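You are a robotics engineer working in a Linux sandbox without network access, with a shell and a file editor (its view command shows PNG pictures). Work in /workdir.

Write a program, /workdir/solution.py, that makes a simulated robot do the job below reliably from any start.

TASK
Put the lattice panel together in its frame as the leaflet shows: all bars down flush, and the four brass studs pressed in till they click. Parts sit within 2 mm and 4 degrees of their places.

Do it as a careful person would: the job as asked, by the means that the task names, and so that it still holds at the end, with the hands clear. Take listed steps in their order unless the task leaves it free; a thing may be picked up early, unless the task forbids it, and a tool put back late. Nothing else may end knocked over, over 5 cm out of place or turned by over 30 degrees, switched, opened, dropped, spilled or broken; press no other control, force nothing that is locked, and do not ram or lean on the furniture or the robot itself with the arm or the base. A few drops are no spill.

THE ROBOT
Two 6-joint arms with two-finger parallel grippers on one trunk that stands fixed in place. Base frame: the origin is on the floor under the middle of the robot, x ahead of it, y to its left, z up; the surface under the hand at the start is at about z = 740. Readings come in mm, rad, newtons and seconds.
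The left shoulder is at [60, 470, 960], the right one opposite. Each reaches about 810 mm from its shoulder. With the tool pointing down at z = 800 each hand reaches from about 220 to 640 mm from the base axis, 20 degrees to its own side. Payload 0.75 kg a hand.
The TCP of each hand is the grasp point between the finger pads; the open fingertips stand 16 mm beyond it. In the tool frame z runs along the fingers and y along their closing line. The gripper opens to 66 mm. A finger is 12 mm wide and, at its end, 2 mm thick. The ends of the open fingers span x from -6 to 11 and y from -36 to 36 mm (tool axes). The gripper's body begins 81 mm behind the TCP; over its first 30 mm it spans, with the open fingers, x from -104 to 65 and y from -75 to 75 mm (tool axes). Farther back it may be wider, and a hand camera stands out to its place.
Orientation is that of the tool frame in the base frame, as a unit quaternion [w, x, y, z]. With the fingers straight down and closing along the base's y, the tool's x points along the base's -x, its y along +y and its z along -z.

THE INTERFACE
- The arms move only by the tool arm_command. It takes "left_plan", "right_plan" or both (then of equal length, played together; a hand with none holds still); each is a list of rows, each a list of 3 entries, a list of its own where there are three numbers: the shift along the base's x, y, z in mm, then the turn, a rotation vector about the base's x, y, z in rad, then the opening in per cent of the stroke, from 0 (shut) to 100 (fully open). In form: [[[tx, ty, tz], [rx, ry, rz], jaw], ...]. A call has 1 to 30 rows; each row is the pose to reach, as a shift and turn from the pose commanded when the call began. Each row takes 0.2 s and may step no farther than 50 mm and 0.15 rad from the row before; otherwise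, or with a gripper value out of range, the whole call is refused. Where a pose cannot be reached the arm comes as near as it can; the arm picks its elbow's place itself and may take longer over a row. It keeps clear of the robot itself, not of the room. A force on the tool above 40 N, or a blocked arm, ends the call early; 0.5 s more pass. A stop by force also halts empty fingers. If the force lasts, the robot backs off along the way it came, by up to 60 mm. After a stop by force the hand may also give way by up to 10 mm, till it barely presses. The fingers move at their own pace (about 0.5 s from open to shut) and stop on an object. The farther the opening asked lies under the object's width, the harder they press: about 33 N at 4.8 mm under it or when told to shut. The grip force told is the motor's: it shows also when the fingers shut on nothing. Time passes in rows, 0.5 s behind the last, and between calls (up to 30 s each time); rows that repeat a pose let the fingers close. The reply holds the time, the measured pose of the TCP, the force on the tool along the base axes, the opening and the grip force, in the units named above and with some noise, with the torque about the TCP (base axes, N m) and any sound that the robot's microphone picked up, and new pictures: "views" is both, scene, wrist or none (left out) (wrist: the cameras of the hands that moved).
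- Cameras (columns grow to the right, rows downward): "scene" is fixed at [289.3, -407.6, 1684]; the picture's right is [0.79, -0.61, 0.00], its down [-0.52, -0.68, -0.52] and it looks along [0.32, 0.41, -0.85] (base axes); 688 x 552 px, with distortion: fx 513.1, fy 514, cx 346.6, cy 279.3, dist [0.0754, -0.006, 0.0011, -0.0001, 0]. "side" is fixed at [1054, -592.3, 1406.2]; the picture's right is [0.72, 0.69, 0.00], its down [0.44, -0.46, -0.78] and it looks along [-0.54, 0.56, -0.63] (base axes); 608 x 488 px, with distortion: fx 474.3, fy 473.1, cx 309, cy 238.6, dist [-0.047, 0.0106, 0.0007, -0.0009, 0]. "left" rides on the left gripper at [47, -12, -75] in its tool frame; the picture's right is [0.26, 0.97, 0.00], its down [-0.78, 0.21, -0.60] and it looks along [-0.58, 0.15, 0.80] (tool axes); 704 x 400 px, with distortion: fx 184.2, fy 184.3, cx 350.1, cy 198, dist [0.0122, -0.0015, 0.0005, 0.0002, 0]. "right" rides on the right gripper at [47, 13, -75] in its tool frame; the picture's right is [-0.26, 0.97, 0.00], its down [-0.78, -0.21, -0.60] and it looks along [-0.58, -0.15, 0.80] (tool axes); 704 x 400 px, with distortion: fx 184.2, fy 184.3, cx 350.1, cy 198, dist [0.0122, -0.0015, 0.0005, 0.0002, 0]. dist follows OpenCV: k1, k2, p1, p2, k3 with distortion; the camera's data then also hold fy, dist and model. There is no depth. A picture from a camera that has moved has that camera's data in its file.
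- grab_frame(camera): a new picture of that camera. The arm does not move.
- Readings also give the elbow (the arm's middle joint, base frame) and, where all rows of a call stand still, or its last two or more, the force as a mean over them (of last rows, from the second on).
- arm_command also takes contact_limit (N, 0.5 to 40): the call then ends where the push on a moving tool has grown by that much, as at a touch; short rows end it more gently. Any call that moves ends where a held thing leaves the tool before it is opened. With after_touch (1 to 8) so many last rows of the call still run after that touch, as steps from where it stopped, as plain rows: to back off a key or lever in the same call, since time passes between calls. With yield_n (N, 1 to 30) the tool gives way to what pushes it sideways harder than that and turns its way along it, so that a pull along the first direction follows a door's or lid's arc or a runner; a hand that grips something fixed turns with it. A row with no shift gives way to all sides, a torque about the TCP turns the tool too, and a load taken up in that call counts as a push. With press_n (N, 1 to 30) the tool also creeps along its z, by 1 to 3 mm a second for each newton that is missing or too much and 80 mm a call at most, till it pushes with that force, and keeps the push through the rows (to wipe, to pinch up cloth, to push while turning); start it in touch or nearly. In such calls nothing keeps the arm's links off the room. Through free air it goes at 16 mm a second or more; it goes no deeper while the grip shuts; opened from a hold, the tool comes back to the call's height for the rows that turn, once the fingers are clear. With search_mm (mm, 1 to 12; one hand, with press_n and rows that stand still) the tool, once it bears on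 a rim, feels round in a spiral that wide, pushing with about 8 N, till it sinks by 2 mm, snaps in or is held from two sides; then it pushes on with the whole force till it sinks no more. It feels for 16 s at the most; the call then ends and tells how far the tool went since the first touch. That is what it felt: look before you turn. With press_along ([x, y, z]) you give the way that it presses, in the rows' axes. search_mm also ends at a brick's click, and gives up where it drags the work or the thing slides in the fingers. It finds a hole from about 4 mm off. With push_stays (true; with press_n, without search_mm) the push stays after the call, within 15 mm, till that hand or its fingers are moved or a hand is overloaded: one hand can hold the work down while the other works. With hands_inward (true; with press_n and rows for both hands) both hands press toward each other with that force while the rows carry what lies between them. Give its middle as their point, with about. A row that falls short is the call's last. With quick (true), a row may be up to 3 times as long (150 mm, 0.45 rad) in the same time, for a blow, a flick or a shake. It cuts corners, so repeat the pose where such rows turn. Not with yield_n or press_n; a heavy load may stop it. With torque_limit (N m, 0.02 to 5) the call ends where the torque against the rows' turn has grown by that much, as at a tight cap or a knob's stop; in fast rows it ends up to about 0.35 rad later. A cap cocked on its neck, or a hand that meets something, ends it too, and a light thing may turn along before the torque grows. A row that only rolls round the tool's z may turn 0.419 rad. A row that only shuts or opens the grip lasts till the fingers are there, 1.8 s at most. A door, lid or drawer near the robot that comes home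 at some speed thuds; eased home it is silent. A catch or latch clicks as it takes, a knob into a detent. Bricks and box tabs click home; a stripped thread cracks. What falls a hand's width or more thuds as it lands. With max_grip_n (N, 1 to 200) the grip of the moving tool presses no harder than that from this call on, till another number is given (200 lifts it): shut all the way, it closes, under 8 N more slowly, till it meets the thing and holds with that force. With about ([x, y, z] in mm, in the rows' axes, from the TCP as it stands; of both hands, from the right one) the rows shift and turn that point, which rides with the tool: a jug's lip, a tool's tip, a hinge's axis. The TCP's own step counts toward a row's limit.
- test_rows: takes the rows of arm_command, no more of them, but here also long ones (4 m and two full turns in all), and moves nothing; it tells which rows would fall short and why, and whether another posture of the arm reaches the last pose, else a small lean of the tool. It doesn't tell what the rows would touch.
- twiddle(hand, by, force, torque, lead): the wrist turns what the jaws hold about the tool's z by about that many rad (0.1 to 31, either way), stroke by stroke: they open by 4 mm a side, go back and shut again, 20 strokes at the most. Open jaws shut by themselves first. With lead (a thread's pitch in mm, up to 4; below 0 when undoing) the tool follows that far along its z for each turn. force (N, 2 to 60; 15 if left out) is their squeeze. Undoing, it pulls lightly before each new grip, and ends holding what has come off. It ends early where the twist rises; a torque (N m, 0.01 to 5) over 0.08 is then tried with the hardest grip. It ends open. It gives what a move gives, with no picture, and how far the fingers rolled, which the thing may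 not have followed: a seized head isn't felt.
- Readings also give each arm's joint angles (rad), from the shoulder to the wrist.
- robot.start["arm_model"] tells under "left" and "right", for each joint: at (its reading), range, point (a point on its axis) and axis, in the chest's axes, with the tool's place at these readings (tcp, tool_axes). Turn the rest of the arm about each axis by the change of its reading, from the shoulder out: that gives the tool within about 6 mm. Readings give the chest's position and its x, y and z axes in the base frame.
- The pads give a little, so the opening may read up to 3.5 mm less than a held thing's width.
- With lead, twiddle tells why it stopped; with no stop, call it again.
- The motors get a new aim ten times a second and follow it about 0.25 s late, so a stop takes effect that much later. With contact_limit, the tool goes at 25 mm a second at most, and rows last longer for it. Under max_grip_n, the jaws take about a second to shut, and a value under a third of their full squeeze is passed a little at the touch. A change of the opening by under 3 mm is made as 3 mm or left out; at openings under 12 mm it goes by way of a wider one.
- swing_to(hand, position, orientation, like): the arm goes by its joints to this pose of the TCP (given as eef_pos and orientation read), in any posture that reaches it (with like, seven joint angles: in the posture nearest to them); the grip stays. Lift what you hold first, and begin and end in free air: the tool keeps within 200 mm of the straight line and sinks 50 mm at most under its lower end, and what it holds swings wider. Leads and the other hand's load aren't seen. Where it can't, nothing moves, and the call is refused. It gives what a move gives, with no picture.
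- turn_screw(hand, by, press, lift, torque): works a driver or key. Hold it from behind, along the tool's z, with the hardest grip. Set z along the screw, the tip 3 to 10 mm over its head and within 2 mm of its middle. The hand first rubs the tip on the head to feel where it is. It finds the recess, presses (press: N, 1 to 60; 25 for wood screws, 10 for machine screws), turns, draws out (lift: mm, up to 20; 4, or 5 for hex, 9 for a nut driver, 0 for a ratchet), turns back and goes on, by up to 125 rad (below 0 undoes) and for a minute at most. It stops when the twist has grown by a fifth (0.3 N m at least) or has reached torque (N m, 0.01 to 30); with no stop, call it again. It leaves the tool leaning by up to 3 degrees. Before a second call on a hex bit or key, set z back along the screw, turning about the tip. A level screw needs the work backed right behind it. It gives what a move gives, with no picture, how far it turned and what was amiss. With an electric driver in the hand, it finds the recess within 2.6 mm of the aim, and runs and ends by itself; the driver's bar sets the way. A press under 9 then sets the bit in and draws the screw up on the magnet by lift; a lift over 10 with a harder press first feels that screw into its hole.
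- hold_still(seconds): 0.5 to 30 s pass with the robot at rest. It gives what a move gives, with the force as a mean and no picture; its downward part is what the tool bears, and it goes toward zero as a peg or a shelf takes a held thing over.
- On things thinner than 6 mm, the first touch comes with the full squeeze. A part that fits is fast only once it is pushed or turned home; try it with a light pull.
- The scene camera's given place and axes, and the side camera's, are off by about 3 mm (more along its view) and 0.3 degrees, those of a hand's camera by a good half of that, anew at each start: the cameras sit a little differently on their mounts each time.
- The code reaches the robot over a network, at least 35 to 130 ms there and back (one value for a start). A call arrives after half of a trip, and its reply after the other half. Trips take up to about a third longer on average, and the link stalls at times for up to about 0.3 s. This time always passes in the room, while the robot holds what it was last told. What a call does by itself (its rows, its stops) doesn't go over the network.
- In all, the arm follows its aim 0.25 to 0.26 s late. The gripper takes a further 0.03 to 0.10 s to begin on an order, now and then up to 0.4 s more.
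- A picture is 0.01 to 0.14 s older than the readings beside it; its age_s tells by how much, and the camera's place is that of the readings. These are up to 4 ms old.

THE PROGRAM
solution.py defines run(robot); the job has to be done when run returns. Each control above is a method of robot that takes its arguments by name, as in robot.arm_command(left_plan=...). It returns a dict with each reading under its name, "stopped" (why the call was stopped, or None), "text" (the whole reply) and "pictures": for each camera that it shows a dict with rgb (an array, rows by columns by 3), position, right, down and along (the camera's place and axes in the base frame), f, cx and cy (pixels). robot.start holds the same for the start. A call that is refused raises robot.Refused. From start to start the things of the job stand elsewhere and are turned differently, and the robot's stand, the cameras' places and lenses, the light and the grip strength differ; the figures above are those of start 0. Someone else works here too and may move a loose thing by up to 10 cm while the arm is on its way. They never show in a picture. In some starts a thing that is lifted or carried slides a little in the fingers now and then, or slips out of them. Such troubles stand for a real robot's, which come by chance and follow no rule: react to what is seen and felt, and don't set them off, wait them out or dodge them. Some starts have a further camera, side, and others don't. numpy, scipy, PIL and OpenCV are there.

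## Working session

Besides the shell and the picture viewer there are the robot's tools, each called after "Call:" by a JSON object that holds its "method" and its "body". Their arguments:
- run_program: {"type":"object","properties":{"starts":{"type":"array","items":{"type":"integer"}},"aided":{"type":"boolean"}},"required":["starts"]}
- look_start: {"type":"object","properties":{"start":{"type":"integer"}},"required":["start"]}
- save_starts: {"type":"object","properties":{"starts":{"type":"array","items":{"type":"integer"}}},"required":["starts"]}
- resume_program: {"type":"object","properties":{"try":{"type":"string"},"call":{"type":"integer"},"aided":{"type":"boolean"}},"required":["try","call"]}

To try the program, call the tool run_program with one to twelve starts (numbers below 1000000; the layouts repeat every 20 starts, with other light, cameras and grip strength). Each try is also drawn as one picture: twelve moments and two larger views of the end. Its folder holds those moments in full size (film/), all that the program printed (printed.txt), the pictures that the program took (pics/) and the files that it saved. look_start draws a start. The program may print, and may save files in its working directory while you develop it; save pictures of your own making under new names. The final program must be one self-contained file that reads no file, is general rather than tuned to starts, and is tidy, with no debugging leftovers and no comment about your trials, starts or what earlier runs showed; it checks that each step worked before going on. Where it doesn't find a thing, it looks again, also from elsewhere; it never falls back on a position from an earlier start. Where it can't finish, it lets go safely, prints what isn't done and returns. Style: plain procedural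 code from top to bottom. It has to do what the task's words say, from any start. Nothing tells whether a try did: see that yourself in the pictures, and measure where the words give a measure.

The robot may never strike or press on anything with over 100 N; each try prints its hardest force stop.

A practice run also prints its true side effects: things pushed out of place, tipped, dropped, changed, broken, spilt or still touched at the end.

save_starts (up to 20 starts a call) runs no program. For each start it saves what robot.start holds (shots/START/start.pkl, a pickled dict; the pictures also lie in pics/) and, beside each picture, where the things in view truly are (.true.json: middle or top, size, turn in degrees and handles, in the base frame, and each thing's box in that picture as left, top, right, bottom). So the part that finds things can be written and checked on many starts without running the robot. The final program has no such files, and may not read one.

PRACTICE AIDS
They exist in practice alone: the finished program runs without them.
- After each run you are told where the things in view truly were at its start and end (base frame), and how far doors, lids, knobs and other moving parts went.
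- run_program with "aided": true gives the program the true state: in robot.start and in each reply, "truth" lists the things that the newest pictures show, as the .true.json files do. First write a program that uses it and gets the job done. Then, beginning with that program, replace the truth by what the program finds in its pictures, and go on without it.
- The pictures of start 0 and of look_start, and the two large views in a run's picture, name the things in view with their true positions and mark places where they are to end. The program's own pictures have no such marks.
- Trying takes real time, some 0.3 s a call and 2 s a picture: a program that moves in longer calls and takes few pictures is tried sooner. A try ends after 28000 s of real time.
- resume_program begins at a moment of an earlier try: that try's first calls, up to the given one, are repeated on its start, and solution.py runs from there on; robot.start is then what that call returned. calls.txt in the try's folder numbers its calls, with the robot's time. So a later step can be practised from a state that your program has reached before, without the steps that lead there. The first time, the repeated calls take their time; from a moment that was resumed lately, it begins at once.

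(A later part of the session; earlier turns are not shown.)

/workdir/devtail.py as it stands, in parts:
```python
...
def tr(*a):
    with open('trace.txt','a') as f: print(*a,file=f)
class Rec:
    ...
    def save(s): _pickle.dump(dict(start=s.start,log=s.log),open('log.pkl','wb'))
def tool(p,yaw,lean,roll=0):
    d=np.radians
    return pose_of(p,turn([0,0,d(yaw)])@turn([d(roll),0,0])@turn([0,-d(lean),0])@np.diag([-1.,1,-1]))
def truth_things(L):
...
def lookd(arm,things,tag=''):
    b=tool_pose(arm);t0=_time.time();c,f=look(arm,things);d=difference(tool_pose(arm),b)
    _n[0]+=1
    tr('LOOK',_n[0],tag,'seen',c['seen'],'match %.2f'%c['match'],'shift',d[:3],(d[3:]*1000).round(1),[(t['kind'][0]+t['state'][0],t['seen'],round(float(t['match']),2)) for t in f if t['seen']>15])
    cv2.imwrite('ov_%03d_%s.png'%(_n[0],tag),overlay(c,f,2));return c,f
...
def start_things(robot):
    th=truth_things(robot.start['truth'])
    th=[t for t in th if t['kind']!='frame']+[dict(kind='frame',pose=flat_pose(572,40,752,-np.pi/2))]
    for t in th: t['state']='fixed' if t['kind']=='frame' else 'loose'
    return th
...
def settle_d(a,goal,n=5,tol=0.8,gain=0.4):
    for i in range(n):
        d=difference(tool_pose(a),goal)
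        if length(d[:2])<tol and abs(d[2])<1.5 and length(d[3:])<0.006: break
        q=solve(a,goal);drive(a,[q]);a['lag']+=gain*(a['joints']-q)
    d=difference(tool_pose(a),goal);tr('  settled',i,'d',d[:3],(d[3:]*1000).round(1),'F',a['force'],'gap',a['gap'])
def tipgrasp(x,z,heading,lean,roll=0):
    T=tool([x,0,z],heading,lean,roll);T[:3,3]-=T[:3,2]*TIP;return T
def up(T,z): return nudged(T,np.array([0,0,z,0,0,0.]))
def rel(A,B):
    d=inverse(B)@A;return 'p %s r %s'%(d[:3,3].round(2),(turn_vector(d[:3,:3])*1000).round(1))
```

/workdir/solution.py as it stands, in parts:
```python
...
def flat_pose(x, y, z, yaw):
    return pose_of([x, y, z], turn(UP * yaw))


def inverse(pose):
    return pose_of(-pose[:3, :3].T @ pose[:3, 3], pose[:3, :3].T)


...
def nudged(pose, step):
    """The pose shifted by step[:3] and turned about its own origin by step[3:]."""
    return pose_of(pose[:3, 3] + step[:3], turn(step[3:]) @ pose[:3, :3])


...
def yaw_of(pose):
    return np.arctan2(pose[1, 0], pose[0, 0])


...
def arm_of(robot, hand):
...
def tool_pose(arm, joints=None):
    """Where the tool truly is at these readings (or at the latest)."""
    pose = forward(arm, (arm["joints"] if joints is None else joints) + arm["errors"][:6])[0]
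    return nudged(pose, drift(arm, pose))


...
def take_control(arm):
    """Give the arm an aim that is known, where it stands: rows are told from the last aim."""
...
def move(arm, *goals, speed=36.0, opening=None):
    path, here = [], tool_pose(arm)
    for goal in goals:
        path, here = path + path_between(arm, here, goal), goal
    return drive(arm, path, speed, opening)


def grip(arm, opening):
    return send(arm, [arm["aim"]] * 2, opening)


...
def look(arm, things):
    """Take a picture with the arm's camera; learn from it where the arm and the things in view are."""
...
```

```bash
cd /workdir; cut -c1-130 runs/010*/trace.txt
```

```text
LOOK 1 cal seen 1234 match 0.80 shift [-0.39  0.85  2.25] [ -3.  -21.7 -68.5] [('ll', 55, 0.91), ('ll', 137, 0.84), ('ll', 178, 0.
LOOK 2 cal seen 802 match 0.72 shift [ 2.06 -0.68 -1.45] [-1.8  2.1 -3.6] [('sl', 34, 0.53), ('sl', 26, 0.54), ('sl', 28, 0.61), (
LOOK 3 cal seen 1505 match 0.73 shift [-1.21 -0.1  -0.34] [-3.3 -0.4  2.7] [('ll', 219, 0.61), ('ll', 238, 0.82), ('ll', 286, 0.85
=== k 0 lean 20 z -7
LOOK 4 hover seen 1497 match 0.73 shift [ 0.47  0.56 -0.12] [ 2.5  2.3 -0.8] [('ll', 309, 0.69), ('ll', 258, 0.82), ('ll', 284, 0.
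  settled 1 d [-0.61  0.21  0.89] [-2.7  2.  -0.1] F [ 3.4  1.4 -0.3] gap 31.9
gap 13.0 32.9 [3.5 2.2 0.8] tool p [-0.26  0.76 -1.12] r [-0.4 -1.2 -0.7]
LOOK 5 gripped seen 1183 match 0.68 shift [ 0.06 -0.03 -0.41] [-0.4 -3.3 -0.2] [('lh', 196, 0.53), ('ll', 230, 0.63), ('ll', 191, 
grip p [ 0.19 -0.25 -0.91] r [-0.7 -2.9  0.7]
LOOK 6 lift5 seen 1232 match 0.65 shift [ 0.05 -0.11  0.25] [-0.8 -0.4  0.1] [('lh', 193, 0.55), ('ll', 235, 0.57), ('ll', 211, 0.
5 True grip p [-0.22 -0.49 -0.06] r [-1.4 -3.9  1.4] bar p [-1.27  0.59  3.5 ] r [-8.8 11.3 -2.1] 13.0
LOOK 7 lift10 seen 1237 match 0.67 shift [0.02 0.39 0.05] [ 0.2  0.1 -0.1] [('lh', 170, 0.63), ('ll', 239, 0.55), ('ll', 213, 0.77
10 True grip p [-0.29 -0.53  0.09] r [-2.2 -4.6  1.5] bar p [-2.27  1.13  5.79] r [-4.3 10.7 -1.5] 13.0
LOOK 8 lift16 seen 1313 match 0.69 shift [-0.03 -0.23  0.02] [-0.1  0.2 -0.1] [('lh', 191, 0.55), ('ll', 239, 0.67), ('ll', 235, 0
16 True grip p [-0.31 -0.5   0.03] r [-7.6 -4.4  2.9] bar p [-2.36  0.68 11.82] r [-10.9   9.   -1.8] 13.0
LOOK 9 lift25 seen 1333 match 0.73 shift [-0.03  0.29 -0.15] [0.  1.2 0.9] [('lh', 170, 0.59), ('ll', 239, 0.74), ('ll', 259, 0.81
25 True grip p [-0.33 -0.51  0.13] r [-11.6  -4.3   4.5] bar p [-1.88 -0.33 20.82] r [-19.7  14.7  -1.1] 13.0
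LOOK 10 lift0 seen 1188 match 0.69 shift [-0.11 -0.15 -0.09] [ 0.1 -1.  -1.1] [('lh', 192, 0.57), ('ll', 234, 0.66), ('ll', 194, 0
0 True grip p [-0.34 -0.42  0.14] r [-1.6 -6.4  3.2] bar p [0.14 1.54 0.91] r [0.2 0.8 4.2] 13.0
LOOK 11 clear seen 1491 match 0.73 shift [-0.04  0.2   0.38] [ 0.7  2.7 -0.1] [('ll', 309, 0.7), ('ll', 255, 0.84), ('ll', 283, 0.
TRUTH [('long', [604.0, -180.0, 752.0], -3.0), ('long', [585.0, -221.0, 752.0], 1.0), ('long', [586.0, -265.0, 752.0], 0.0), ('lon
=== k 1 lean 27 z -7
LOOK 12 hover seen 1433 match 0.73 shift [-0.18 -0.5  -0.68] [ 0.1 -1.1  1.1] [('ll', 302, 0.62), ('ll', 273, 0.8), ('ll', 259, 0.
  settled 3 d [ 0.54  0.03 -0.28] [-0.5  1.3 -3.1] F [-3.1 -3.1  0.5] gap 32.1
gap 13.0 32.7 [ 0.8  1.2 -0.1] tool p [-1.12  1.46  0.47] r [-4.7 -2.6  2. ]
LOOK 13 gripped seen 1093 match 0.66 shift [ 0.28  0.06 -0.38] [-0.6 -1.7 -0.7] [('lh', 199, 0.56), ('ll', 229, 0.66), ('ll', 122,
grip p [-0.83 -0.24  1.22] r [-5.8 -4.6 -1.7]
LOOK 14 lift5 seen 1114 match 0.66 shift [0.16 0.05 0.1 ] [-0.5 -0.6 -0.1] [('lh', 198, 0.56), ('ll', 235, 0.66), ('ll', 140, 0.76
5 True grip p [-0.87 -0.24  1.27] r [-4.9 -4.2 -1.1] bar p [-1.26  0.97  1.59] r [-0.5  5.  -4.4] 13.0
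LOOK 15 lift10 seen 1154 match 0.67 shift [ 0.03  0.24 -0.22] [ 0.6 -0.4  0.4] [('lh', 198, 0.55), ('ll', 241, 0.66), ('ll', 164, 
10 True grip p [-0.86 -0.2   1.29] r [-4.9 -2.9 -1. ] bar p [-1.4   0.86  6.61] r [-5.2  5.2 -0. ] 13.0
LOOK 16 lift16 seen 1210 match 0.67 shift [-0.14 -0.01 -0.27] [-0.6  0.8 -0.1] [('lh', 198, 0.47), ('ll', 252, 0.67), ('ll', 206, 
16 True grip p [-0.81 -0.19  1.35] r [-7.5 -1.7  0.6] bar p [-0.99  1.86 12.98] r [-4.3  3.1  1.1] 13.0
LOOK 17 lift25 seen 1299 match 0.67 shift [-0.23  0.04  0.05] [-0.4  1.  -0. ] [('lh', 198, 0.5), ('ll', 255, 0.62), ('ll', 237, 0
25 True grip p [-0.73 -0.19  1.45] r [-11.5  -1.6   2.5] bar p [-1.26  1.49 20.38] r [-8.5  5.3 -0.7] 13.0
LOOK 18 lift0 seen 1094 match 0.67 shift [ 0.4  -0.13  0.02] [ 0.4 -1.4 -0.2] [('lh', 197, 0.58), ('ll', 229, 0.69), ('ll', 124, 0
0 True grip p [-0.79 -0.19  1.6 ] r [-5.3 -0.3 -1. ] bar p [-0.26  2.75  0.33] r [ 3.1 -0.5  0.5] 13.0
LOOK 19 clear seen 1522 match 0.74 shift [-0.25 -0.    0.13] [0.7 2.7 0.3] [('ll', 364, 0.69), ('ll', 280, 0.77), ('ll', 270, 0.79
TRUTH [('long', [605.0, -177.0, 752.0], -3.0), ('long', [585.0, -221.0, 752.0], 1.0), ('long', [586.0, -265.0, 752.0], 0.0), ('lon
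=== k 2 lean 30 z -7
LOOK 20 hover seen 1305 match 0.68 shift [-0.19 -0.29 -0.3 ] [-0.7 -0.4  0.9] [('ll', 268, 0.67), ('ll', 256, 0.67), ('ll', 236, 0
  settled 3 d [ 0.24 -0.31  0.16] [ 1.7  1.8 -0.4] F [-2.  -1.1  1.4] gap 32.1
gap 13.2 32.8 [1.4 0.5 0. ] tool p [-0.82 -0.3   0.06] r [-1.  -1.4 -3.4]
LOOK 21 gripped seen 974 match 0.68 shift [ 0.27 -0.05  0.08] [ 0.6 -1.2 -0.5] [('lh', 160, 0.69), ('ll', 201, 0.78), ('ll', 103, 
grip p [-0.56  0.    0.4 ] r [-2.1  0.5  5.8]
LOOK 22 lift5 seen 982 match 0.68 shift [-0.08  0.04 -0.15] [-0.6 -0.   0.4] [('lh', 162, 0.7), ('ll', 205, 0.74), ('ll', 104, 0.8
5 True grip p [-0.55 -0.03  0.48] r [-1.3  7.1  6.1] bar p [-0.91 -0.27  1.18] r [-11.3  -3.    9.7] 13.0
LOOK 23 lift10 seen 1041 match 0.69 shift [-0.1   0.21 -0.18] [ 0.8 -0.2 -0.3] [('lh', 162, 0.69), ('ll', 222, 0.76), ('ll', 127, 
10 True grip p [-0.47  0.02  0.55] r [-1.8  8.4  6.2] bar p [-1.04 -0.64  6.43] r [-10.3  -3.2   5.5] 13.0
LOOK 24 lift16 seen 1089 match 0.71 shift [ 0.06  0.07 -0.08] [-0.4  0.3  0.3] [('lh', 163, 0.72), ('ll', 233, 0.78), ('ll', 152, 
16 True grip p [-0.47  0.02  0.59] r [-2.5  7.7  6.3] bar p [-0.87 -0.24 11.16] r [-12.9  -2.8   9. ] 13.0
LOOK 25 lift25 seen 1152 match 0.71 shift [ 0.07 -0.06  0.2 ] [-0.1 -0.5 -0.8] [('lh', 162, 0.62), ('ll', 243, 0.79), ('ll', 182, 
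25 True grip p [-0.44  0.03  0.65] r [-4.5  7.5  7.2] bar p [-1.11 -1.34 21.3 ] r [-16.3  -1.6   4.5] 13.0
LOOK 26 lift0 seen 968 match 0.69 shift [-0.17 -0.24 -0.03] [-0.1  0.6  0.1] [('lh', 163, 0.7), ('ll', 199, 0.78), ('ll', 101, 0.8
0 True grip p [-0.42  0.02  0.73] r [-0.5  5.7  5.2] bar p [-0.38  0.55  0.5 ] r [-8.2 -2.4  9.4] 13.0
LOOK 27 clear seen 1340 match 0.73 shift [-0.08  0.11 -0.04] [ 0.6  1.2 -0. ] [('ll', 288, 0.7), ('ll', 252, 0.75), ('ll', 248, 0.
TRUTH [('long', [606.0, -176.0, 752.0], -3.0), ('long', [585.0, -221.0, 752.0], 1.0), ('long', [586.0, -265.0, 752.0], 0.0), ('lon
=== k 0 lean 20 z 2
LOOK 28 hover seen 1462 match 0.75 shift [ 0.3   0.26 -0.05] [ 0.5  1.  -1.1] [('ll', 299, 0.67), ('ll', 238, 0.82), ('ll', 247, 0
  settled 1 d [ 0.56  0.35 -1.24] [ 0.4 -2.3 -3.3] F [-2.6 -2.5 -0.7] gap 32.1
gap 13.0 33.0 [0.9 1.4 0.8] tool p [0.03 0.58 1.33] r [ 0.6 -1.2 -1.6]
LOOK 29 gripped seen 1254 match 0.67 shift [-0.08  0.15 -0.02] [-0.1 -2.1  0.5] [('lh', 190, 0.56), ('ll', 239, 0.61), ('ll', 217,
grip p [ 0.36 -0.1   2.09] r [-1.2 -3.2  3.6]
LOOK 30 lift5 seen 1283 match 0.68 shift [-0.03 -0.22 -0.13] [-0.8  0.7  0.3] [('lh', 190, 0.57), ('ll', 241, 0.64), ('ll', 228, 0
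5 True grip p [ 0.35 -0.15  2.19] r [-1.4 -3.7  4. ] bar p [0.   1.7  3.29] r [-2.7  4.5  5.3] 13.0
LOOK 31 lift10 seen 1291 match 0.68 shift [0.08 0.1  0.15] [ 0.3 -0.5  0.4] [('lh', 190, 0.56), ('ll', 237, 0.65), ('ll', 236, 0.7
10 True grip p [ 0.33 -0.19  2.27] r [-2.9 -4.7  4.3] bar p [-1.03  0.03  3.43] r [-12.3   9.    8. ] 13.0
LOOK 32 lift16 seen 1288 match 0.71 shift [ 0.12  0.03 -0.08] [ 0.7 -0.2 -1.3] [('lh', 168, 0.61), ('ll', 240, 0.73), ('ll', 236, 
16 True grip p [ 0.32 -0.25  2.39] r [-5.3 -4.   3.8] bar p [-1.94 -0.16  7.85] r [-14.7  11.1   7.5] 13.0
LOOK 33 lift25 seen 1335 match 0.70 shift [-0.1  -0.19  0.06] [-1.3  1.8  1.4] [('lh', 168, 0.62), ('ll', 238, 0.79), ('ll', 264, 
25 True grip p [ 0.33 -0.28  2.35] r [-13.9  -2.2   6.1] bar p [-1.43  0.01 20.2 ] r [-21.8  10.6   3.6] 13.0
LOOK 34 lift0 seen 1277 match 0.67 shift [ 0.02  0.27 -0.16] [ 0.5 -1.4 -0.7] [('lh', 191, 0.57), ('ll', 239, 0.6), ('ll', 224, 0.
0 True grip p [ 0.34 -0.2   2.3 ] r [-5.5 -2.7  3.6] bar p [-1.01  0.78  1.44] r [-9.6  5.1  9. ] 13.0
LOOK 35 clear seen 1536 match 0.75 shift [ 0.04 -0.16  0.24] [0.8 2.6 0.1] [('ll', 322, 0.72), ('ll', 256, 0.83), ('ll', 285, 0.8)
TRUTH [('long', [605.0, -175.0, 752.0], -2.0), ('long', [585.0, -221.0, 752.0], 1.0), ('long', [586.0, -265.0, 752.0], 0.0), ('lon
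=== k 1 lean 27 z 2
LOOK 36 hover seen 1455 match 0.73 shift [-0.11 -0.16 -0.1 ] [-0.4 -1.  -0.3] [('ll', 304, 0.63), ('ll', 273, 0.76), ('ll', 264, 0
  settled 1 d [0.36 0.2  1.07] [-1.5  0.5 -1.6] F [3.4 1.4 0. ] gap 32.1
gap 12.8 33.0 [ 4.2  2.8 -0.3] tool p [-1.03  0.44 -0.6 ] r [ 0.2 -1.2  0.2]
LOOK 37 gripped seen 1180 match 0.67 shift [ 0.23  0.14 -0.42] [-1.2 -2.8  0.8] [('lh', 196, 0.56), ('ll', 249, 0.68), ('ll', 168,
grip p [-0.83 -0.05  0.2 ] r [-0.4 -3.4  1.9]
LOOK 38 lift5 seen 1182 match 0.69 shift [-0.06 -0.04  0.02] [-0.2 -0.3  0.4] [('lh', 196, 0.56), ('ll', 249, 0.7), ('ll', 174, 0.
5 True grip p [-0.84 -0.08  0.23] r [ 2.  -2.9  1. ] bar p [-0.66  0.61  1.01] r [-0.4  2.3  1.9] 12.8
LOOK 39 lift10 seen 1228 match 0.69 shift [0.24 0.11 0.13] [ 0.3 -0.2  0. ] [('lh', 196, 0.57), ('ll', 250, 0.71), ('ll', 207, 0.7
10 True grip p [-0.87 -0.09  0.17] r [ 0.5 -1.8  0.8] bar p [-1.85 -0.2   3.43] r [-6.   8.1  2.5] 12.8
LOOK 40 lift16 seen 1310 match 0.68 shift [-0.18 -0.13  0.33] [ 1.5  0.8 -1.2] [('lh', 195, 0.52), ('ll', 249, 0.61), ('ll', 242, 
16 True grip p [-0.86 -0.09  0.08] r [-1.3 -0.7  1.5] bar p [-1.64  0.29 10.71] r [-5.6  7.1  2.8] 12.8
LOOK 41 lift25 seen 1371 match 0.71 shift [-0.19 -0.11 -0.06] [-0.6  0.2  0.4] [('lh', 195, 0.52), ('ll', 254, 0.71), ('ll', 256, 
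25 True grip p [-0.86 -0.13  0.03] r [-8.4 -0.6  4.6] bar p [-2.04 -0.07 18.46] r [-16.9   9.5   5.7] 12.8
LOOK 42 lift0 seen 1175 match 0.68 shift [ 0.31  0.17 -0.23] [-0.8 -0.9  0.7] [('lh', 195, 0.56), ('ll', 246, 0.71), ('ll', 167, 0
0 True grip p [-0.92 -0.08  0.16] r [ 0.2  1.9 -1.8] bar p [-0.15  1.58  0.78] r [-1.1 -2.8  6.5] 12.8
LOOK 43 clear seen 1542 match 0.73 shift [-0.15  0.03  0.25] [ 1.1  2.9 -0.7] [('ll', 355, 0.68), ('ll', 272, 0.79), ('ll', 266, 0
TRUTH [('long', [605.0, -174.0, 752.0], -2.0), ('long', [585.0, -221.0, 752.0], 1.0), ('long', [586.0, -265.0, 752.0], 0.0), ('lon
```

```bash
cd /workdir; cat > exp8.py <<'E'
def run(robot):
    robot=Rec(robot)
    try:
        things=start_things(robot);frame=things[-1]
        a=arm_of(robot,'right');take_control(a)
        move(a,tool([450,-150,900],30,10),opening=32);lookd(a,things,'cal')
        move(a,tool([509,-44,830],90,25));lookd(a,things,'cal')
        move(a,tool([520,-150,830],10,25));lookd(a,things,'cal')
        bar=max([t for t in things if t['kind']=='long' and t['state']=='loose'],key=lambda t:t['pose'][1,3])
        for k,lean,z,sp in ((1,27,-7,8),(1,27,-7,36),(2,30,-7,8),(2,30,-7,36),(1,27,2,8),(1,27,2,36),(2,30,2,8),(2,30,2,36)):
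            tr('=== k',k,'lean',lean,'z',z,'speed',sp)
            G=tipgrasp(-42*k,z,0,lean)
            for t in truth_things(robot.grab_frame(camera='scene')['truth']):
                if t['kind']=='long' and t['pose'][1,3]>-205: bar['pose']=t['pose']
            move(a,up(bar['pose']@G,35),opening=32);look(a,things)
            move(a,bar['pose']@G);settle_d(a,bar['pose']@G)
            grip(a,0)
            bar.update(state='held',arm=a,grip=inverse(tool_pose(a))@bar['pose']);T=tool_pose(a);B=bar['pose']
            look(a,things);tr('grip',rel(inverse(bar['grip']),G))
            for h in (60,0):
                ok=move(a,up(T,h),speed=sp);lookd(a,things,'lift%d'%h);tr(h,ok,'grip',rel(inverse(bar['grip']),G),'bar',rel(bar['pose'],B),a['gap'],a['reply']['stopped'])
                if not ok:break
            grip(a,32);bar.update(state='loose',arm=None,pose=flat_pose(*B[:2,3],752,yaw_of(B)));move(a,up(T,40))
    finally: robot.save()
E
cat src/[0-4]*.py devtail.py exp8.py > solution.py
```

```text
(no output)
```

Call:
{"method": "run_program", "body": {"starts": [3], "aided": true}}

```text
start 3: the program ran to its end; ended at 121 s after 119 calls; force stops 0; side effects: none; picture: runs/011_start3/film.png
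truly, at the start (base frame, mm): long teak bar middle [604.0, -181.0, 752.0], turned -3.0 degrees; long teak bar middle [585.0, -221.0, 752.0], turned 1.0 degrees; long teak bar middle [586.0, -265.0, 752.0], turned 0.0 degrees; long teak bar middle [620.0, -320.0, 752.0], turned 3.0 degrees; short ash bar middle [448.0, 380.0, 752.0], turned -77.0 degrees; short ash bar middle [533.0, 420.0, 752.0], turned -89.0 degrees; short ash bar middle [576.0, 347.0, 752.0], turned -91.0 degrees; short ash bar middle [612.0, 369.0, 752.0], turned -90.0 degrees; short ash bar middle [649.0, 353.0, 752.0], turned -93.0 degrees; short ash bar middle [702.0, 376.0, 752.0], turned -89.0 degrees; brass stud middle [509.0, -380.0, 758.0], turned -90.0 degrees; brass stud middle [561.0, -380.0, 758.0], turned -90.0 degrees; brass stud middle [613.0, -380.0, 758.0], turned -90.0 degrees; brass stud middle [665.0, -380.0, 758.0], turned -90.0 degrees; lattice frame middle [572.0, 40.0, 752.0], turned -90.0 degrees
truly, at the end (base frame, mm): long teak bar middle [599.0, -176.0, 752.0], turned -3.0 degrees; long teak bar middle [585.0, -221.0, 752.0], turned 1.0 degrees; long teak bar middle [586.0, -265.0, 752.0], turned 0.0 degrees; long teak bar middle [620.0, -320.0, 752.0], turned 3.0 degrees; short ash bar middle [448.0, 380.0, 752.0], turned -77.0 degrees; short ash bar middle [533.0, 420.0, 752.0], turned -89.0 degrees; short ash bar middle [576.0, 347.0, 752.0], turned -91.0 degrees; short ash bar middle [612.0, 369.0, 752.0], turned -90.0 degrees; short ash bar middle [649.0, 353.0, 752.0], turned -93.0 degrees; short ash bar middle [702.0, 376.0, 752.0], turned -89.0 degrees; brass stud middle [509.0, -380.0, 758.0], turned -90.0 degrees; brass stud middle [561.0, -380.0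, 758.0], turned -90.0 degrees; brass stud middle [613.0, -380.0, 758.0], turned -90.0 degrees; brass stud middle [665.0, -380.0, 758.0], turned -90.0 degrees; lattice frame middle [572.0, 40.0, 752.0], turned -90.0 degrees; leaflet middle [838.0, 68.0, 873.0], turned -93.0 degrees
```

```bash
cd /workdir; cut -c1-220 runs/011*/trace.txt | grep -v settled
```

```text
LOOK 1 cal seen 1234 match 0.80 shift [-0.39  0.85  2.25] [ -3.  -21.7 -68.5] [('ll', 55, 0.91), ('ll', 137, 0.84), ('ll', 178, 0.83), ('ll', 180, 0.89), ('sl', 67, 0.85), ('sl', 75, 0.83), ('sl', 16, 0.88), ('sl', 30, 0
LOOK 2 cal seen 799 match 0.71 shift [ 1.98 -0.62 -1.47] [-1.9  3.  -4.5] [('sl', 35, 0.51), ('sl', 26, 0.58), ('sl', 28, 0.61), ('sl', 20, 0.75), ('ff', 669, 0.73)]
LOOK 3 cal seen 1494 match 0.74 shift [-1.07  0.03 -0.38] [-2.3 -0.8  2.7] [('ll', 220, 0.64), ('ll', 236, 0.83), ('ll', 284, 0.85), ('ll', 249, 0.69), ('sl', 25, 0.84), ('sl', 60, 0.85), ('sl', 36, 0.36), ('sl', 27, 0.3
=== k 1 lean 27 z -7 speed 8
grip p [-0.48 -0.31  0.05] r [-4.7 -5.6  2.1]
LOOK 4 lift60 seen 1420 match 0.71 shift [-0.24  0.2  -0.1 ] [ 0.8  2.5 -0.7] [('lh', 192, 0.53), ('ll', 184, 0.76), ('ll', 280, 0.8), ('ll', 245, 0.71), ('sl', 37, 0.19), ('sl', 31, 0.32), ('sl', 21, 0.14), ('ff', 430, 
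60 True grip p [-0.38 -0.07 -0.29] r [-2.6  3.5  2.9] bar p [-1.07 -1.37 53.71] r [-3.5  4.7 -3.9] 13.0 None
LOOK 5 lift0 seen 1115 match 0.66 shift [ 0.24  0.06 -0.12] [-0.2 -3.   0.6] [('lh', 200, 0.57), ('ll', 235, 0.65), ('ll', 142, 0.73), ('ll', 127, 0.56), ('sl', 36, 0.19), ('ff', 367, 0.78)]
0 True grip p [-0.57 -0.15  0.24] r [ 3.2 -1.5 -1.7] bar p [-1.17 -0.11  0.22] r [ 2.1  0.5 -0.7] 13.0 None
=== k 1 lean 27 z -7 speed 36
grip p [ 0.22 -0.09  0.71] r [-1.2 -3.1  7.1]
LOOK 6 lift60 seen 1437 match 0.73 shift [-0.22  0.13  0.24] [ 0.6  2.6 -0.1] [('lh', 189, 0.59), ('ll', 191, 0.78), ('ll', 288, 0.79), ('ll', 245, 0.72), ('sl', 40, 0.12), ('sl', 31, 0.32), ('sl', 20, 0.15), ('ff', 433,
60 True grip p [ 0.57  0.18 -0.03] r [7.  8.  7.1] bar p [-0.23 -0.1  54.88] r [ 4.5 -0.4  3.8] 13.0 None
LOOK 7 lift0 seen 1107 match 0.68 shift [ 0.49 -0.21 -0.27] [-0.4 -2.8 -0.5] [('lh', 197, 0.57), ('ll', 234, 0.68), ('ll', 139, 0.73), ('ll', 127, 0.56), ('sl', 36, 0.19), ('ff', 366, 0.81)]
0 True grip p [ 0.21 -0.08  0.85] r [ 3.7 -1.9  5.1] bar p [0.15 0.94 0.32] r [ 5.9 -0.4  3.5] 13.0 None
=== k 2 lean 30 z -7 speed 8
grip p [0.18 0.15 0.54] r [-6.4  1.1  2.6]
LOOK 8 lift60 seen 1220 match 0.76 shift [-0.06  0.18  0.14] [-0.1  0.9  0.3] [('lh', 119, 0.71), ('ll', 175, 0.77), ('ll', 269, 0.84), ('ll', 189, 0.72), ('sl', 33, 0.15), ('sl', 28, 0.36), ('ff', 405, 0.81)]
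60 True grip p [0.67 0.03 0.76] r [ -4.6 -31.    3.7] bar p [-1.88  0.16 49.88] r [-7.5 46.  -3.2] 13.0 None
LOOK 9 lift0 seen 957 match 0.69 shift [ 0.   -0.32 -0.16] [-0.3 -0.8 -0.5] [('lh', 162, 0.69), ('ll', 191, 0.79), ('ll', 100, 0.89), ('ll', 112, 0.64), ('sl', 40, 0.15), ('sl', 22, 0.09), ('ff', 330, 0.71)]
0 True grip p [0.13 0.08 0.56] r [-1.7  0.3 -3.3] bar p [-0.18  3.13  0.63] r [ 6.6 -1.7  1.5] 13.0 None
=== k 2 lean 30 z -7 speed 36
grip p [-0.33  0.06  0.45] r [-3.5  0.2  5.9]
LOOK 10 lift60 seen 1292 match 0.76 shift [0.1  0.01 0.17] [ 0.6  0.9 -1.6] [('lh', 153, 0.63), ('ll', 197, 0.82), ('ll', 276, 0.84), ('ll', 194, 0.73), ('sl', 33, 0.18), ('sl', 27, 0.26), ('ff', 410, 0.81)]
60 True grip p [-0.39  0.06  0.58] r [-8.8  1.   7.1] bar p [-1.44 -1.31 54.29] r [-17.    6.1  -2.6] 13.0 None
LOOK 11 lift0 seen 949 match 0.69 shift [-0.07  0.    0.07] [-0.4 -1.1  1.6] [('lh', 164, 0.7), ('ll', 188, 0.8), ('ll', 100, 0.9), ('ll', 110, 0.6), ('sl', 39, 0.15), ('sl', 23, 0.13), ('ff', 325, 0.7)]
0 True grip p [-0.29  0.1   0.57] r [-3.4  0.6  4.1] bar p [0.21 2.43 0.62] r [ 2.  -2.2  7.1] 13.0 None
=== k 1 lean 27 z 2 speed 8
grip p [0.41 0.08 1.58] r [ 9.2 -4.1 -0.1]
LOOK 12 lift60 seen 1499 match 0.72 shift [-0.36  0.01  0.2 ] [-0.9  3.5  0.3] [('lh', 203, 0.56), ('ll', 226, 0.79), ('ll', 283, 0.81), ('ll', 252, 0.71), ('sl', 42, 0.26), ('sl', 29, 0.28), ('sl', 27, 0.26), ('ff', 437
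60 True grip p [0.34 0.13 1.52] r [-2.2  3.7  4.2] bar p [-3.45 -2.84 52.89] r [-12.2  10.6  -0.5] 13.2 None
LOOK 13 lift0 seen 1168 match 0.69 shift [ 0.43 -0.08 -0.18] [ 1.3 -4.  -0.8] [('lh', 202, 0.55), ('ll', 246, 0.73), ('ll', 169, 0.77), ('ll', 132, 0.55), ('sl', 37, 0.16), ('ff', 367, 0.83)]
0 True grip p [0.31 0.   1.74] r [2.1 2.4 1.3] bar p [-0.59  0.05  1.25] r [ 0.5 -3.6  2.8] 13.0 None
=== k 1 lean 27 z 2 speed 36
grip p [0.39 0.13 0.78] r [12.3 -3.4  4.9]
LOOK 14 lift60 seen 1485 match 0.72 shift [-0.37  0.17  0.25] [-0.1  2.7 -0.1] [('lh', 180, 0.6), ('ll', 216, 0.79), ('ll', 272, 0.81), ('ll', 263, 0.7), ('sl', 45, 0.36), ('sl', 29, 0.31), ('sl', 28, 0.29), ('ff', 452, 
60 True grip p [0.32 0.09 0.81] r [2.1 1.7 8.9] bar p [-2.15 -2.92 54.77] r [-13.1  13.1   0.5] 13.2 None
LOOK 15 lift0 seen 1183 match 0.68 shift [ 0.18 -0.11 -0.32] [ 0.6 -2.3 -0.4] [('lh', 206, 0.54), ('ll', 253, 0.69), ('ll', 175, 0.81), ('ll', 135, 0.53), ('sl', 34, 0.15), ('ff', 366, 0.82)]
0 True grip p [0.3  0.1  0.88] r [8.5 3.1 4.5] bar p [-2.    0.29  1.09] r [ 4.4 -0.9 10.3] 13.2 None
=== k 2 lean 30 z 2 speed 8
grip p [ 0.68 -0.02  0.17] r [-9.1 -1.7  3.3]
LOOK 16 lift60 seen 1383 match 0.73 shift [-0.01 -0.3  -0.07] [-0.5  1.8 -0.4] [('lh', 174, 0.3), ('ll', 219, 0.84), ('ll', 281, 0.86), ('ll', 195, 0.71), ('sl', 34, 0.15), ('sl', 28, 0.21), ('ff', 444, 0.84)]
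60 False grip p [ 0.68 -0.02  0.17] r [-9.1 -1.7  3.3] bar p [ 1.7  -1.11 43.35] r [-13.5  -2.4  -7.3] 0.0 stopped in row 7 (right hand): the held thing left the tool; the commanded pose is now the measured one
=== k 2 lean 30 z 2 speed 36
grip p [0.35 0.13 1.14] r [1.5 2.3 1.4]
LOOK 17 lift60 seen 1330 match 0.76 shift [0.17 0.19 0.44] [ 0.9  0.6 -2. ] [('lh', 170, 0.62), ('ll', 199, 0.84), ('ll', 266, 0.87), ('ll', 201, 0.71), ('sl', 31, 0.16), ('sl', 28, 0.29), ('ff', 430, 0.8)]
60 True grip p [0.29 0.24 1.12] r [-2.3  5.1  1.6] bar p [ 1.17 -1.33 54.53] r [-14.3   6.4   1.6] 13.0 None
LOOK 18 lift0 seen 1058 match 0.71 shift [-0.02 -0.11 -0.17] [ 0.1 -0.6  0.9] [('lh', 178, 0.7), ('ll', 235, 0.73), ('ll', 129, 0.88), ('ll', 127, 0.66), ('sl', 35, 0.11), ('sl', 23, 0.09), ('ff', 331, 0.75)]
0 True grip p [0.32 0.11 1.17] r [-3.1  2.8  1.5] bar p [-0.29  2.14  0.43] r [-8.9 -2.1  7.8] 13.0 None
```

```bash
cd /workdir; cat > exp9.py <<'E'
def run(robot):
    robot=Rec(robot)
    try:
        things=start_things(robot);frame=things[-1]
        a=arm_of(robot,'right');take_control(a)
        move(a,tool([450,-150,900],30,10),opening=32);lookd(a,things,'cal')
        move(a,tool([509,-44,830],90,25));lookd(a,things,'cal')
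        move(a,tool([520,-150,830],10,25));lookd(a,things,'cal')
        bar=max([t for t in things if t['kind']=='long' and t['state']=='loose'],key=lambda t:t['pose'][1,3])
        for n in range(12):
            k,lean,z,sp=((0,20,-7,16),(1,22,-7,16),(2,25,-7,16))[n%3]
            G=tipgrasp(-42*k,z,0,lean)
            L=[t for t in robot.grab_frame(camera='right')['truth']+robot.grab_frame(camera='scene')['truth'] if 'long' in t['name']]
            t=max(L,key=lambda t:t['centre'][1]);bar['pose']=truth_things([t])[0]['pose']
            tr('=== k',k,'lean',lean,t['centre'],t['yaw'])
            if abs(t['centre'][2]-752)>1: tr(t);break
            move(a,up(bar['pose']@G,35),opening=32);look(a,things)
            move(a,bar['pose']@G);settle_d(a,bar['pose']@G,2)
            grip(a,0)
            bar.update(state='held',arm=a,grip=inverse(tool_pose(a))@bar['pose']);T=tool_pose(a);B=bar['pose']
            look(a,things);tr('grip',rel(inverse(bar['grip']),G))
            for i,P in enumerate((up(T,50),nudged(T,np.array([-40,-120,50,0,0,0])),up(T,50),T)):
                ok=move(a,P,speed=sp)
                if i in (0,2) or not ok:
                    lookd(a,things,'c%d_%d'%(n,i));tr(i,ok,'grip',rel(inverse(bar['grip']),G),a['gap'],round(float(bar['match']),2),a['reply']['stopped'])
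                if not ok:break
            grip(a,32);bar.update(state='loose',arm=None);move(a,up(tool_pose(a),40))
    finally: robot.save()
E
cat src/[0-4]*.py devtail.py exp9.py > solution.py
```

```text
(no output)
```

Call:
{"method": "run_program", "body": {"starts": [3,0,1], "aided": true}}

```text
start 3: the program ran to its end; ended at 248 s after 210 calls; force stops 0; side effects: none; picture: runs/012_start3/film.png
truly, at the start (base frame, mm): long teak bar middle [604.0, -181.0, 752.0], turned -3.0 degrees; long teak bar middle [585.0, -221.0, 752.0], turned 1.0 degrees; long teak bar middle [586.0, -265.0, 752.0], turned 0.0 degrees; long teak bar middle [620.0, -320.0, 752.0], turned 3.0 degrees; short ash bar middle [448.0, 380.0, 752.0], turned -77.0 degrees; short ash bar middle [533.0, 420.0, 752.0], turned -89.0 degrees; short ash bar middle [576.0, 347.0, 752.0], turned -91.0 degrees; short ash bar middle [612.0, 369.0, 752.0], turned -90.0 degrees; short ash bar middle [649.0, 353.0, 752.0], turned -93.0 degrees; short ash bar middle [702.0, 376.0, 752.0], turned -89.0 degrees; brass stud middle [509.0, -380.0, 758.0], turned -90.0 degrees; brass stud middle [561.0, -380.0, 758.0], turned -90.0 degrees; brass stud middle [613.0, -380.0, 758.0], turned -90.0 degrees; brass stud middle [665.0, -380.0, 758.0], turned -90.0 degrees; lattice frame middle [572.0, 40.0, 752.0], turned -90.0 degrees
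truly, at the end (base frame, mm): long teak bar middle [599.0, -196.0, 752.0], turned -4.0 degrees; long teak bar middle [585.0, -228.0, 752.0], turned 2.0 degrees; long teak bar middle [586.0, -265.0, 752.0], turned 0.0 degrees; long teak bar middle [620.0, -320.0, 752.0], turned 3.0 degrees; short ash bar middle [448.0, 380.0, 752.0], turned -77.0 degrees; short ash bar middle [533.0, 420.0, 752.0], turned -89.0 degrees; short ash bar middle [576.0, 347.0, 752.0], turned -91.0 degrees; short ash bar middle [612.0, 369.0, 752.0], turned -90.0 degrees; short ash bar middle [649.0, 353.0, 752.0], turned -93.0 degrees; short ash bar middle [702.0, 376.0, 752.0], turned -89.0 degrees; brass stud middle [509.0, -380.0, 758.0], turned -90.0 degrees; brass stud middle [561.0, -380.0, 758.0], turned -90.0 degrees; brass stud middle [613.0, -380.0, 758.0], turned -90.0 degrees; brass stud middle [665.0, -380.0, 758.0], turned -90.0 degrees; lattice frame middle [572.0, 40.0, 752.0], turned -90.0 degrees; leaflet middle [838.0, 68.0, 873.0], turned -93.0 degrees

start 0: the program ran to its end; ended at 251 s after 205 calls; force stops 0; side effects: none; picture: runs/012_start0/film.png
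truly, at the start (base frame, mm): long teak bar middle [702.0, -189.0, 752.0], turned 3.0 degrees; long teak bar middle [606.0, -230.0, 752.0], turned -1.0 degrees; long teak bar middle [622.0, -280.0, 752.0], turned -2.0 degrees; long teak bar middle [629.0, -328.0, 752.0], turned -4.0 degrees; short ash bar middle [369.0, 285.0, 752.0], turned -75.0 degrees; short ash bar middle [491.0, 403.0, 752.0], turned -85.0 degrees; short ash bar middle [563.0, 361.0, 752.0], turned -95.0 degrees; short ash bar middle [612.0, 410.0, 752.0], turned -93.0 degrees; short ash bar middle [656.0, 396.0, 752.0], turned -91.0 degrees; short ash bar middle [692.0, 386.0, 752.0], turned -90.0 degrees; brass stud middle [509.0, -380.0, 758.0], turned -90.0 degrees; brass stud middle [561.0, -380.0, 758.0], turned -90.0 degrees; brass stud middle [613.0, -380.0, 758.0], turned -90.0 degrees; brass stud middle [665.0, -380.0, 758.0], turned -90.0 degrees; lattice frame middle [572.0, 40.0, 752.0], turned -90.0 degrees
truly, at the end (base frame, mm): long teak bar middle [632.0, -163.0, 752.0], turned 3.0 degrees; long teak bar middle [606.0, -230.0, 752.0], turned -1.0 degrees; long teak bar middle [622.0, -280.0, 752.0], turned -2.0 degrees; long teak bar middle [629.0, -328.0, 752.0], turned -4.0 degrees; short ash bar middle [369.0, 285.0, 752.0], turned -75.0 degrees; short ash bar middle [491.0, 403.0, 752.0], turned -85.0 degrees; short ash bar middle [563.0, 361.0, 752.0], turned -95.0 degrees; short ash bar middle [612.0, 410.0, 752.0], turned -93.0 degrees; short ash bar middle [656.0, 396.0, 752.0], turned -91.0 degrees; short ash bar middle [692.0, 386.0, 752.0], turned -90.0 degrees; brass stud middle [509.0, -380.0, 758.0], turned -90.0 degrees; brass stud middle [561.0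, -380.0, 758.0], turned -90.0 degrees; brass stud middle [613.0, -380.0, 758.0], turned -90.0 degrees; brass stud middle [665.0, -380.0, 758.0], turned -90.0 degrees; lattice frame middle [572.0, 40.0, 752.0], turned -90.0 degrees; leaflet middle [835.0, 75.0, 873.0], turned -88.0 degrees

start 1: the program ran to its end; ended at 250 s after 203 calls; force stops 0; side effects: none; picture: runs/012_start1/film.png
truly, at the start (base frame, mm): long teak bar middle [537.0, -182.0, 752.0], turned -2.0 degrees; long teak bar middle [616.0, -230.0, 752.0], turned -4.0 degrees; long teak bar middle [568.0, -280.0, 752.0], turned -3.0 degrees; long teak bar middle [611.0, -327.0, 752.0], turned 3.0 degrees; short ash bar middle [385.0, 338.0, 752.0], turned -121.0 degrees; short ash bar middle [513.0, 415.0, 752.0], turned -84.0 degrees; short ash bar middle [573.0, 403.0, 752.0], turned -89.0 degrees; short ash bar middle [610.0, 363.0, 752.0], turned -91.0 degrees; short ash bar middle [647.0, 366.0, 752.0], turned -88.0 degrees; short ash bar middle [710.0, 386.0, 752.0], turned -103.0 degrees; brass stud middle [509.0, -380.0, 758.0], turned -90.0 degrees; brass stud middle [561.0, -380.0, 758.0], turned -90.0 degrees; brass stud middle [613.0, -380.0, 758.0], turned -90.0 degrees; brass stud middle [665.0, -380.0, 758.0], turned -90.0 degrees; lattice frame middle [572.0, 40.0, 752.0], turned -90.0 degrees
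truly, at the end (base frame, mm): long teak bar middle [537.0, -187.0, 752.0], turned -2.0 degrees; long teak bar middle [616.0, -230.0, 752.0], turned -4.0 degrees; long teak bar middle [568.0, -280.0, 752.0], turned -3.0 degrees; long teak bar middle [611.0, -327.0, 752.0], turned 3.0 degrees; short ash bar middle [385.0, 338.0, 752.0], turned -121.0 degrees; short ash bar middle [513.0, 415.0, 752.0], turned -84.0 degrees; short ash bar middle [573.0, 403.0, 752.0], turned -89.0 degrees; short ash bar middle [610.0, 363.0, 752.0], turned -91.0 degrees; short ash bar middle [647.0, 366.0, 752.0], turned -88.0 degrees; short ash bar middle [710.0, 386.0, 752.0], turned -103.0 degrees; brass stud middle [509.0, -380.0, 758.0], turned -90.0 degrees; brass stud middle [561.0, -380.0, 758.0], turned -90.0 degrees; brass stud middle [613.0, -380.0, 758.0], turned -90.0 degrees; brass stud middle [665.0, -380.0, 758.0], turned -90.0 degrees; lattice frame middle [572.0, 40.0, 752.0], turned -90.0 degrees; leaflet middle [841.0, 40.0, 873.0], turned -90.0 degrees
```

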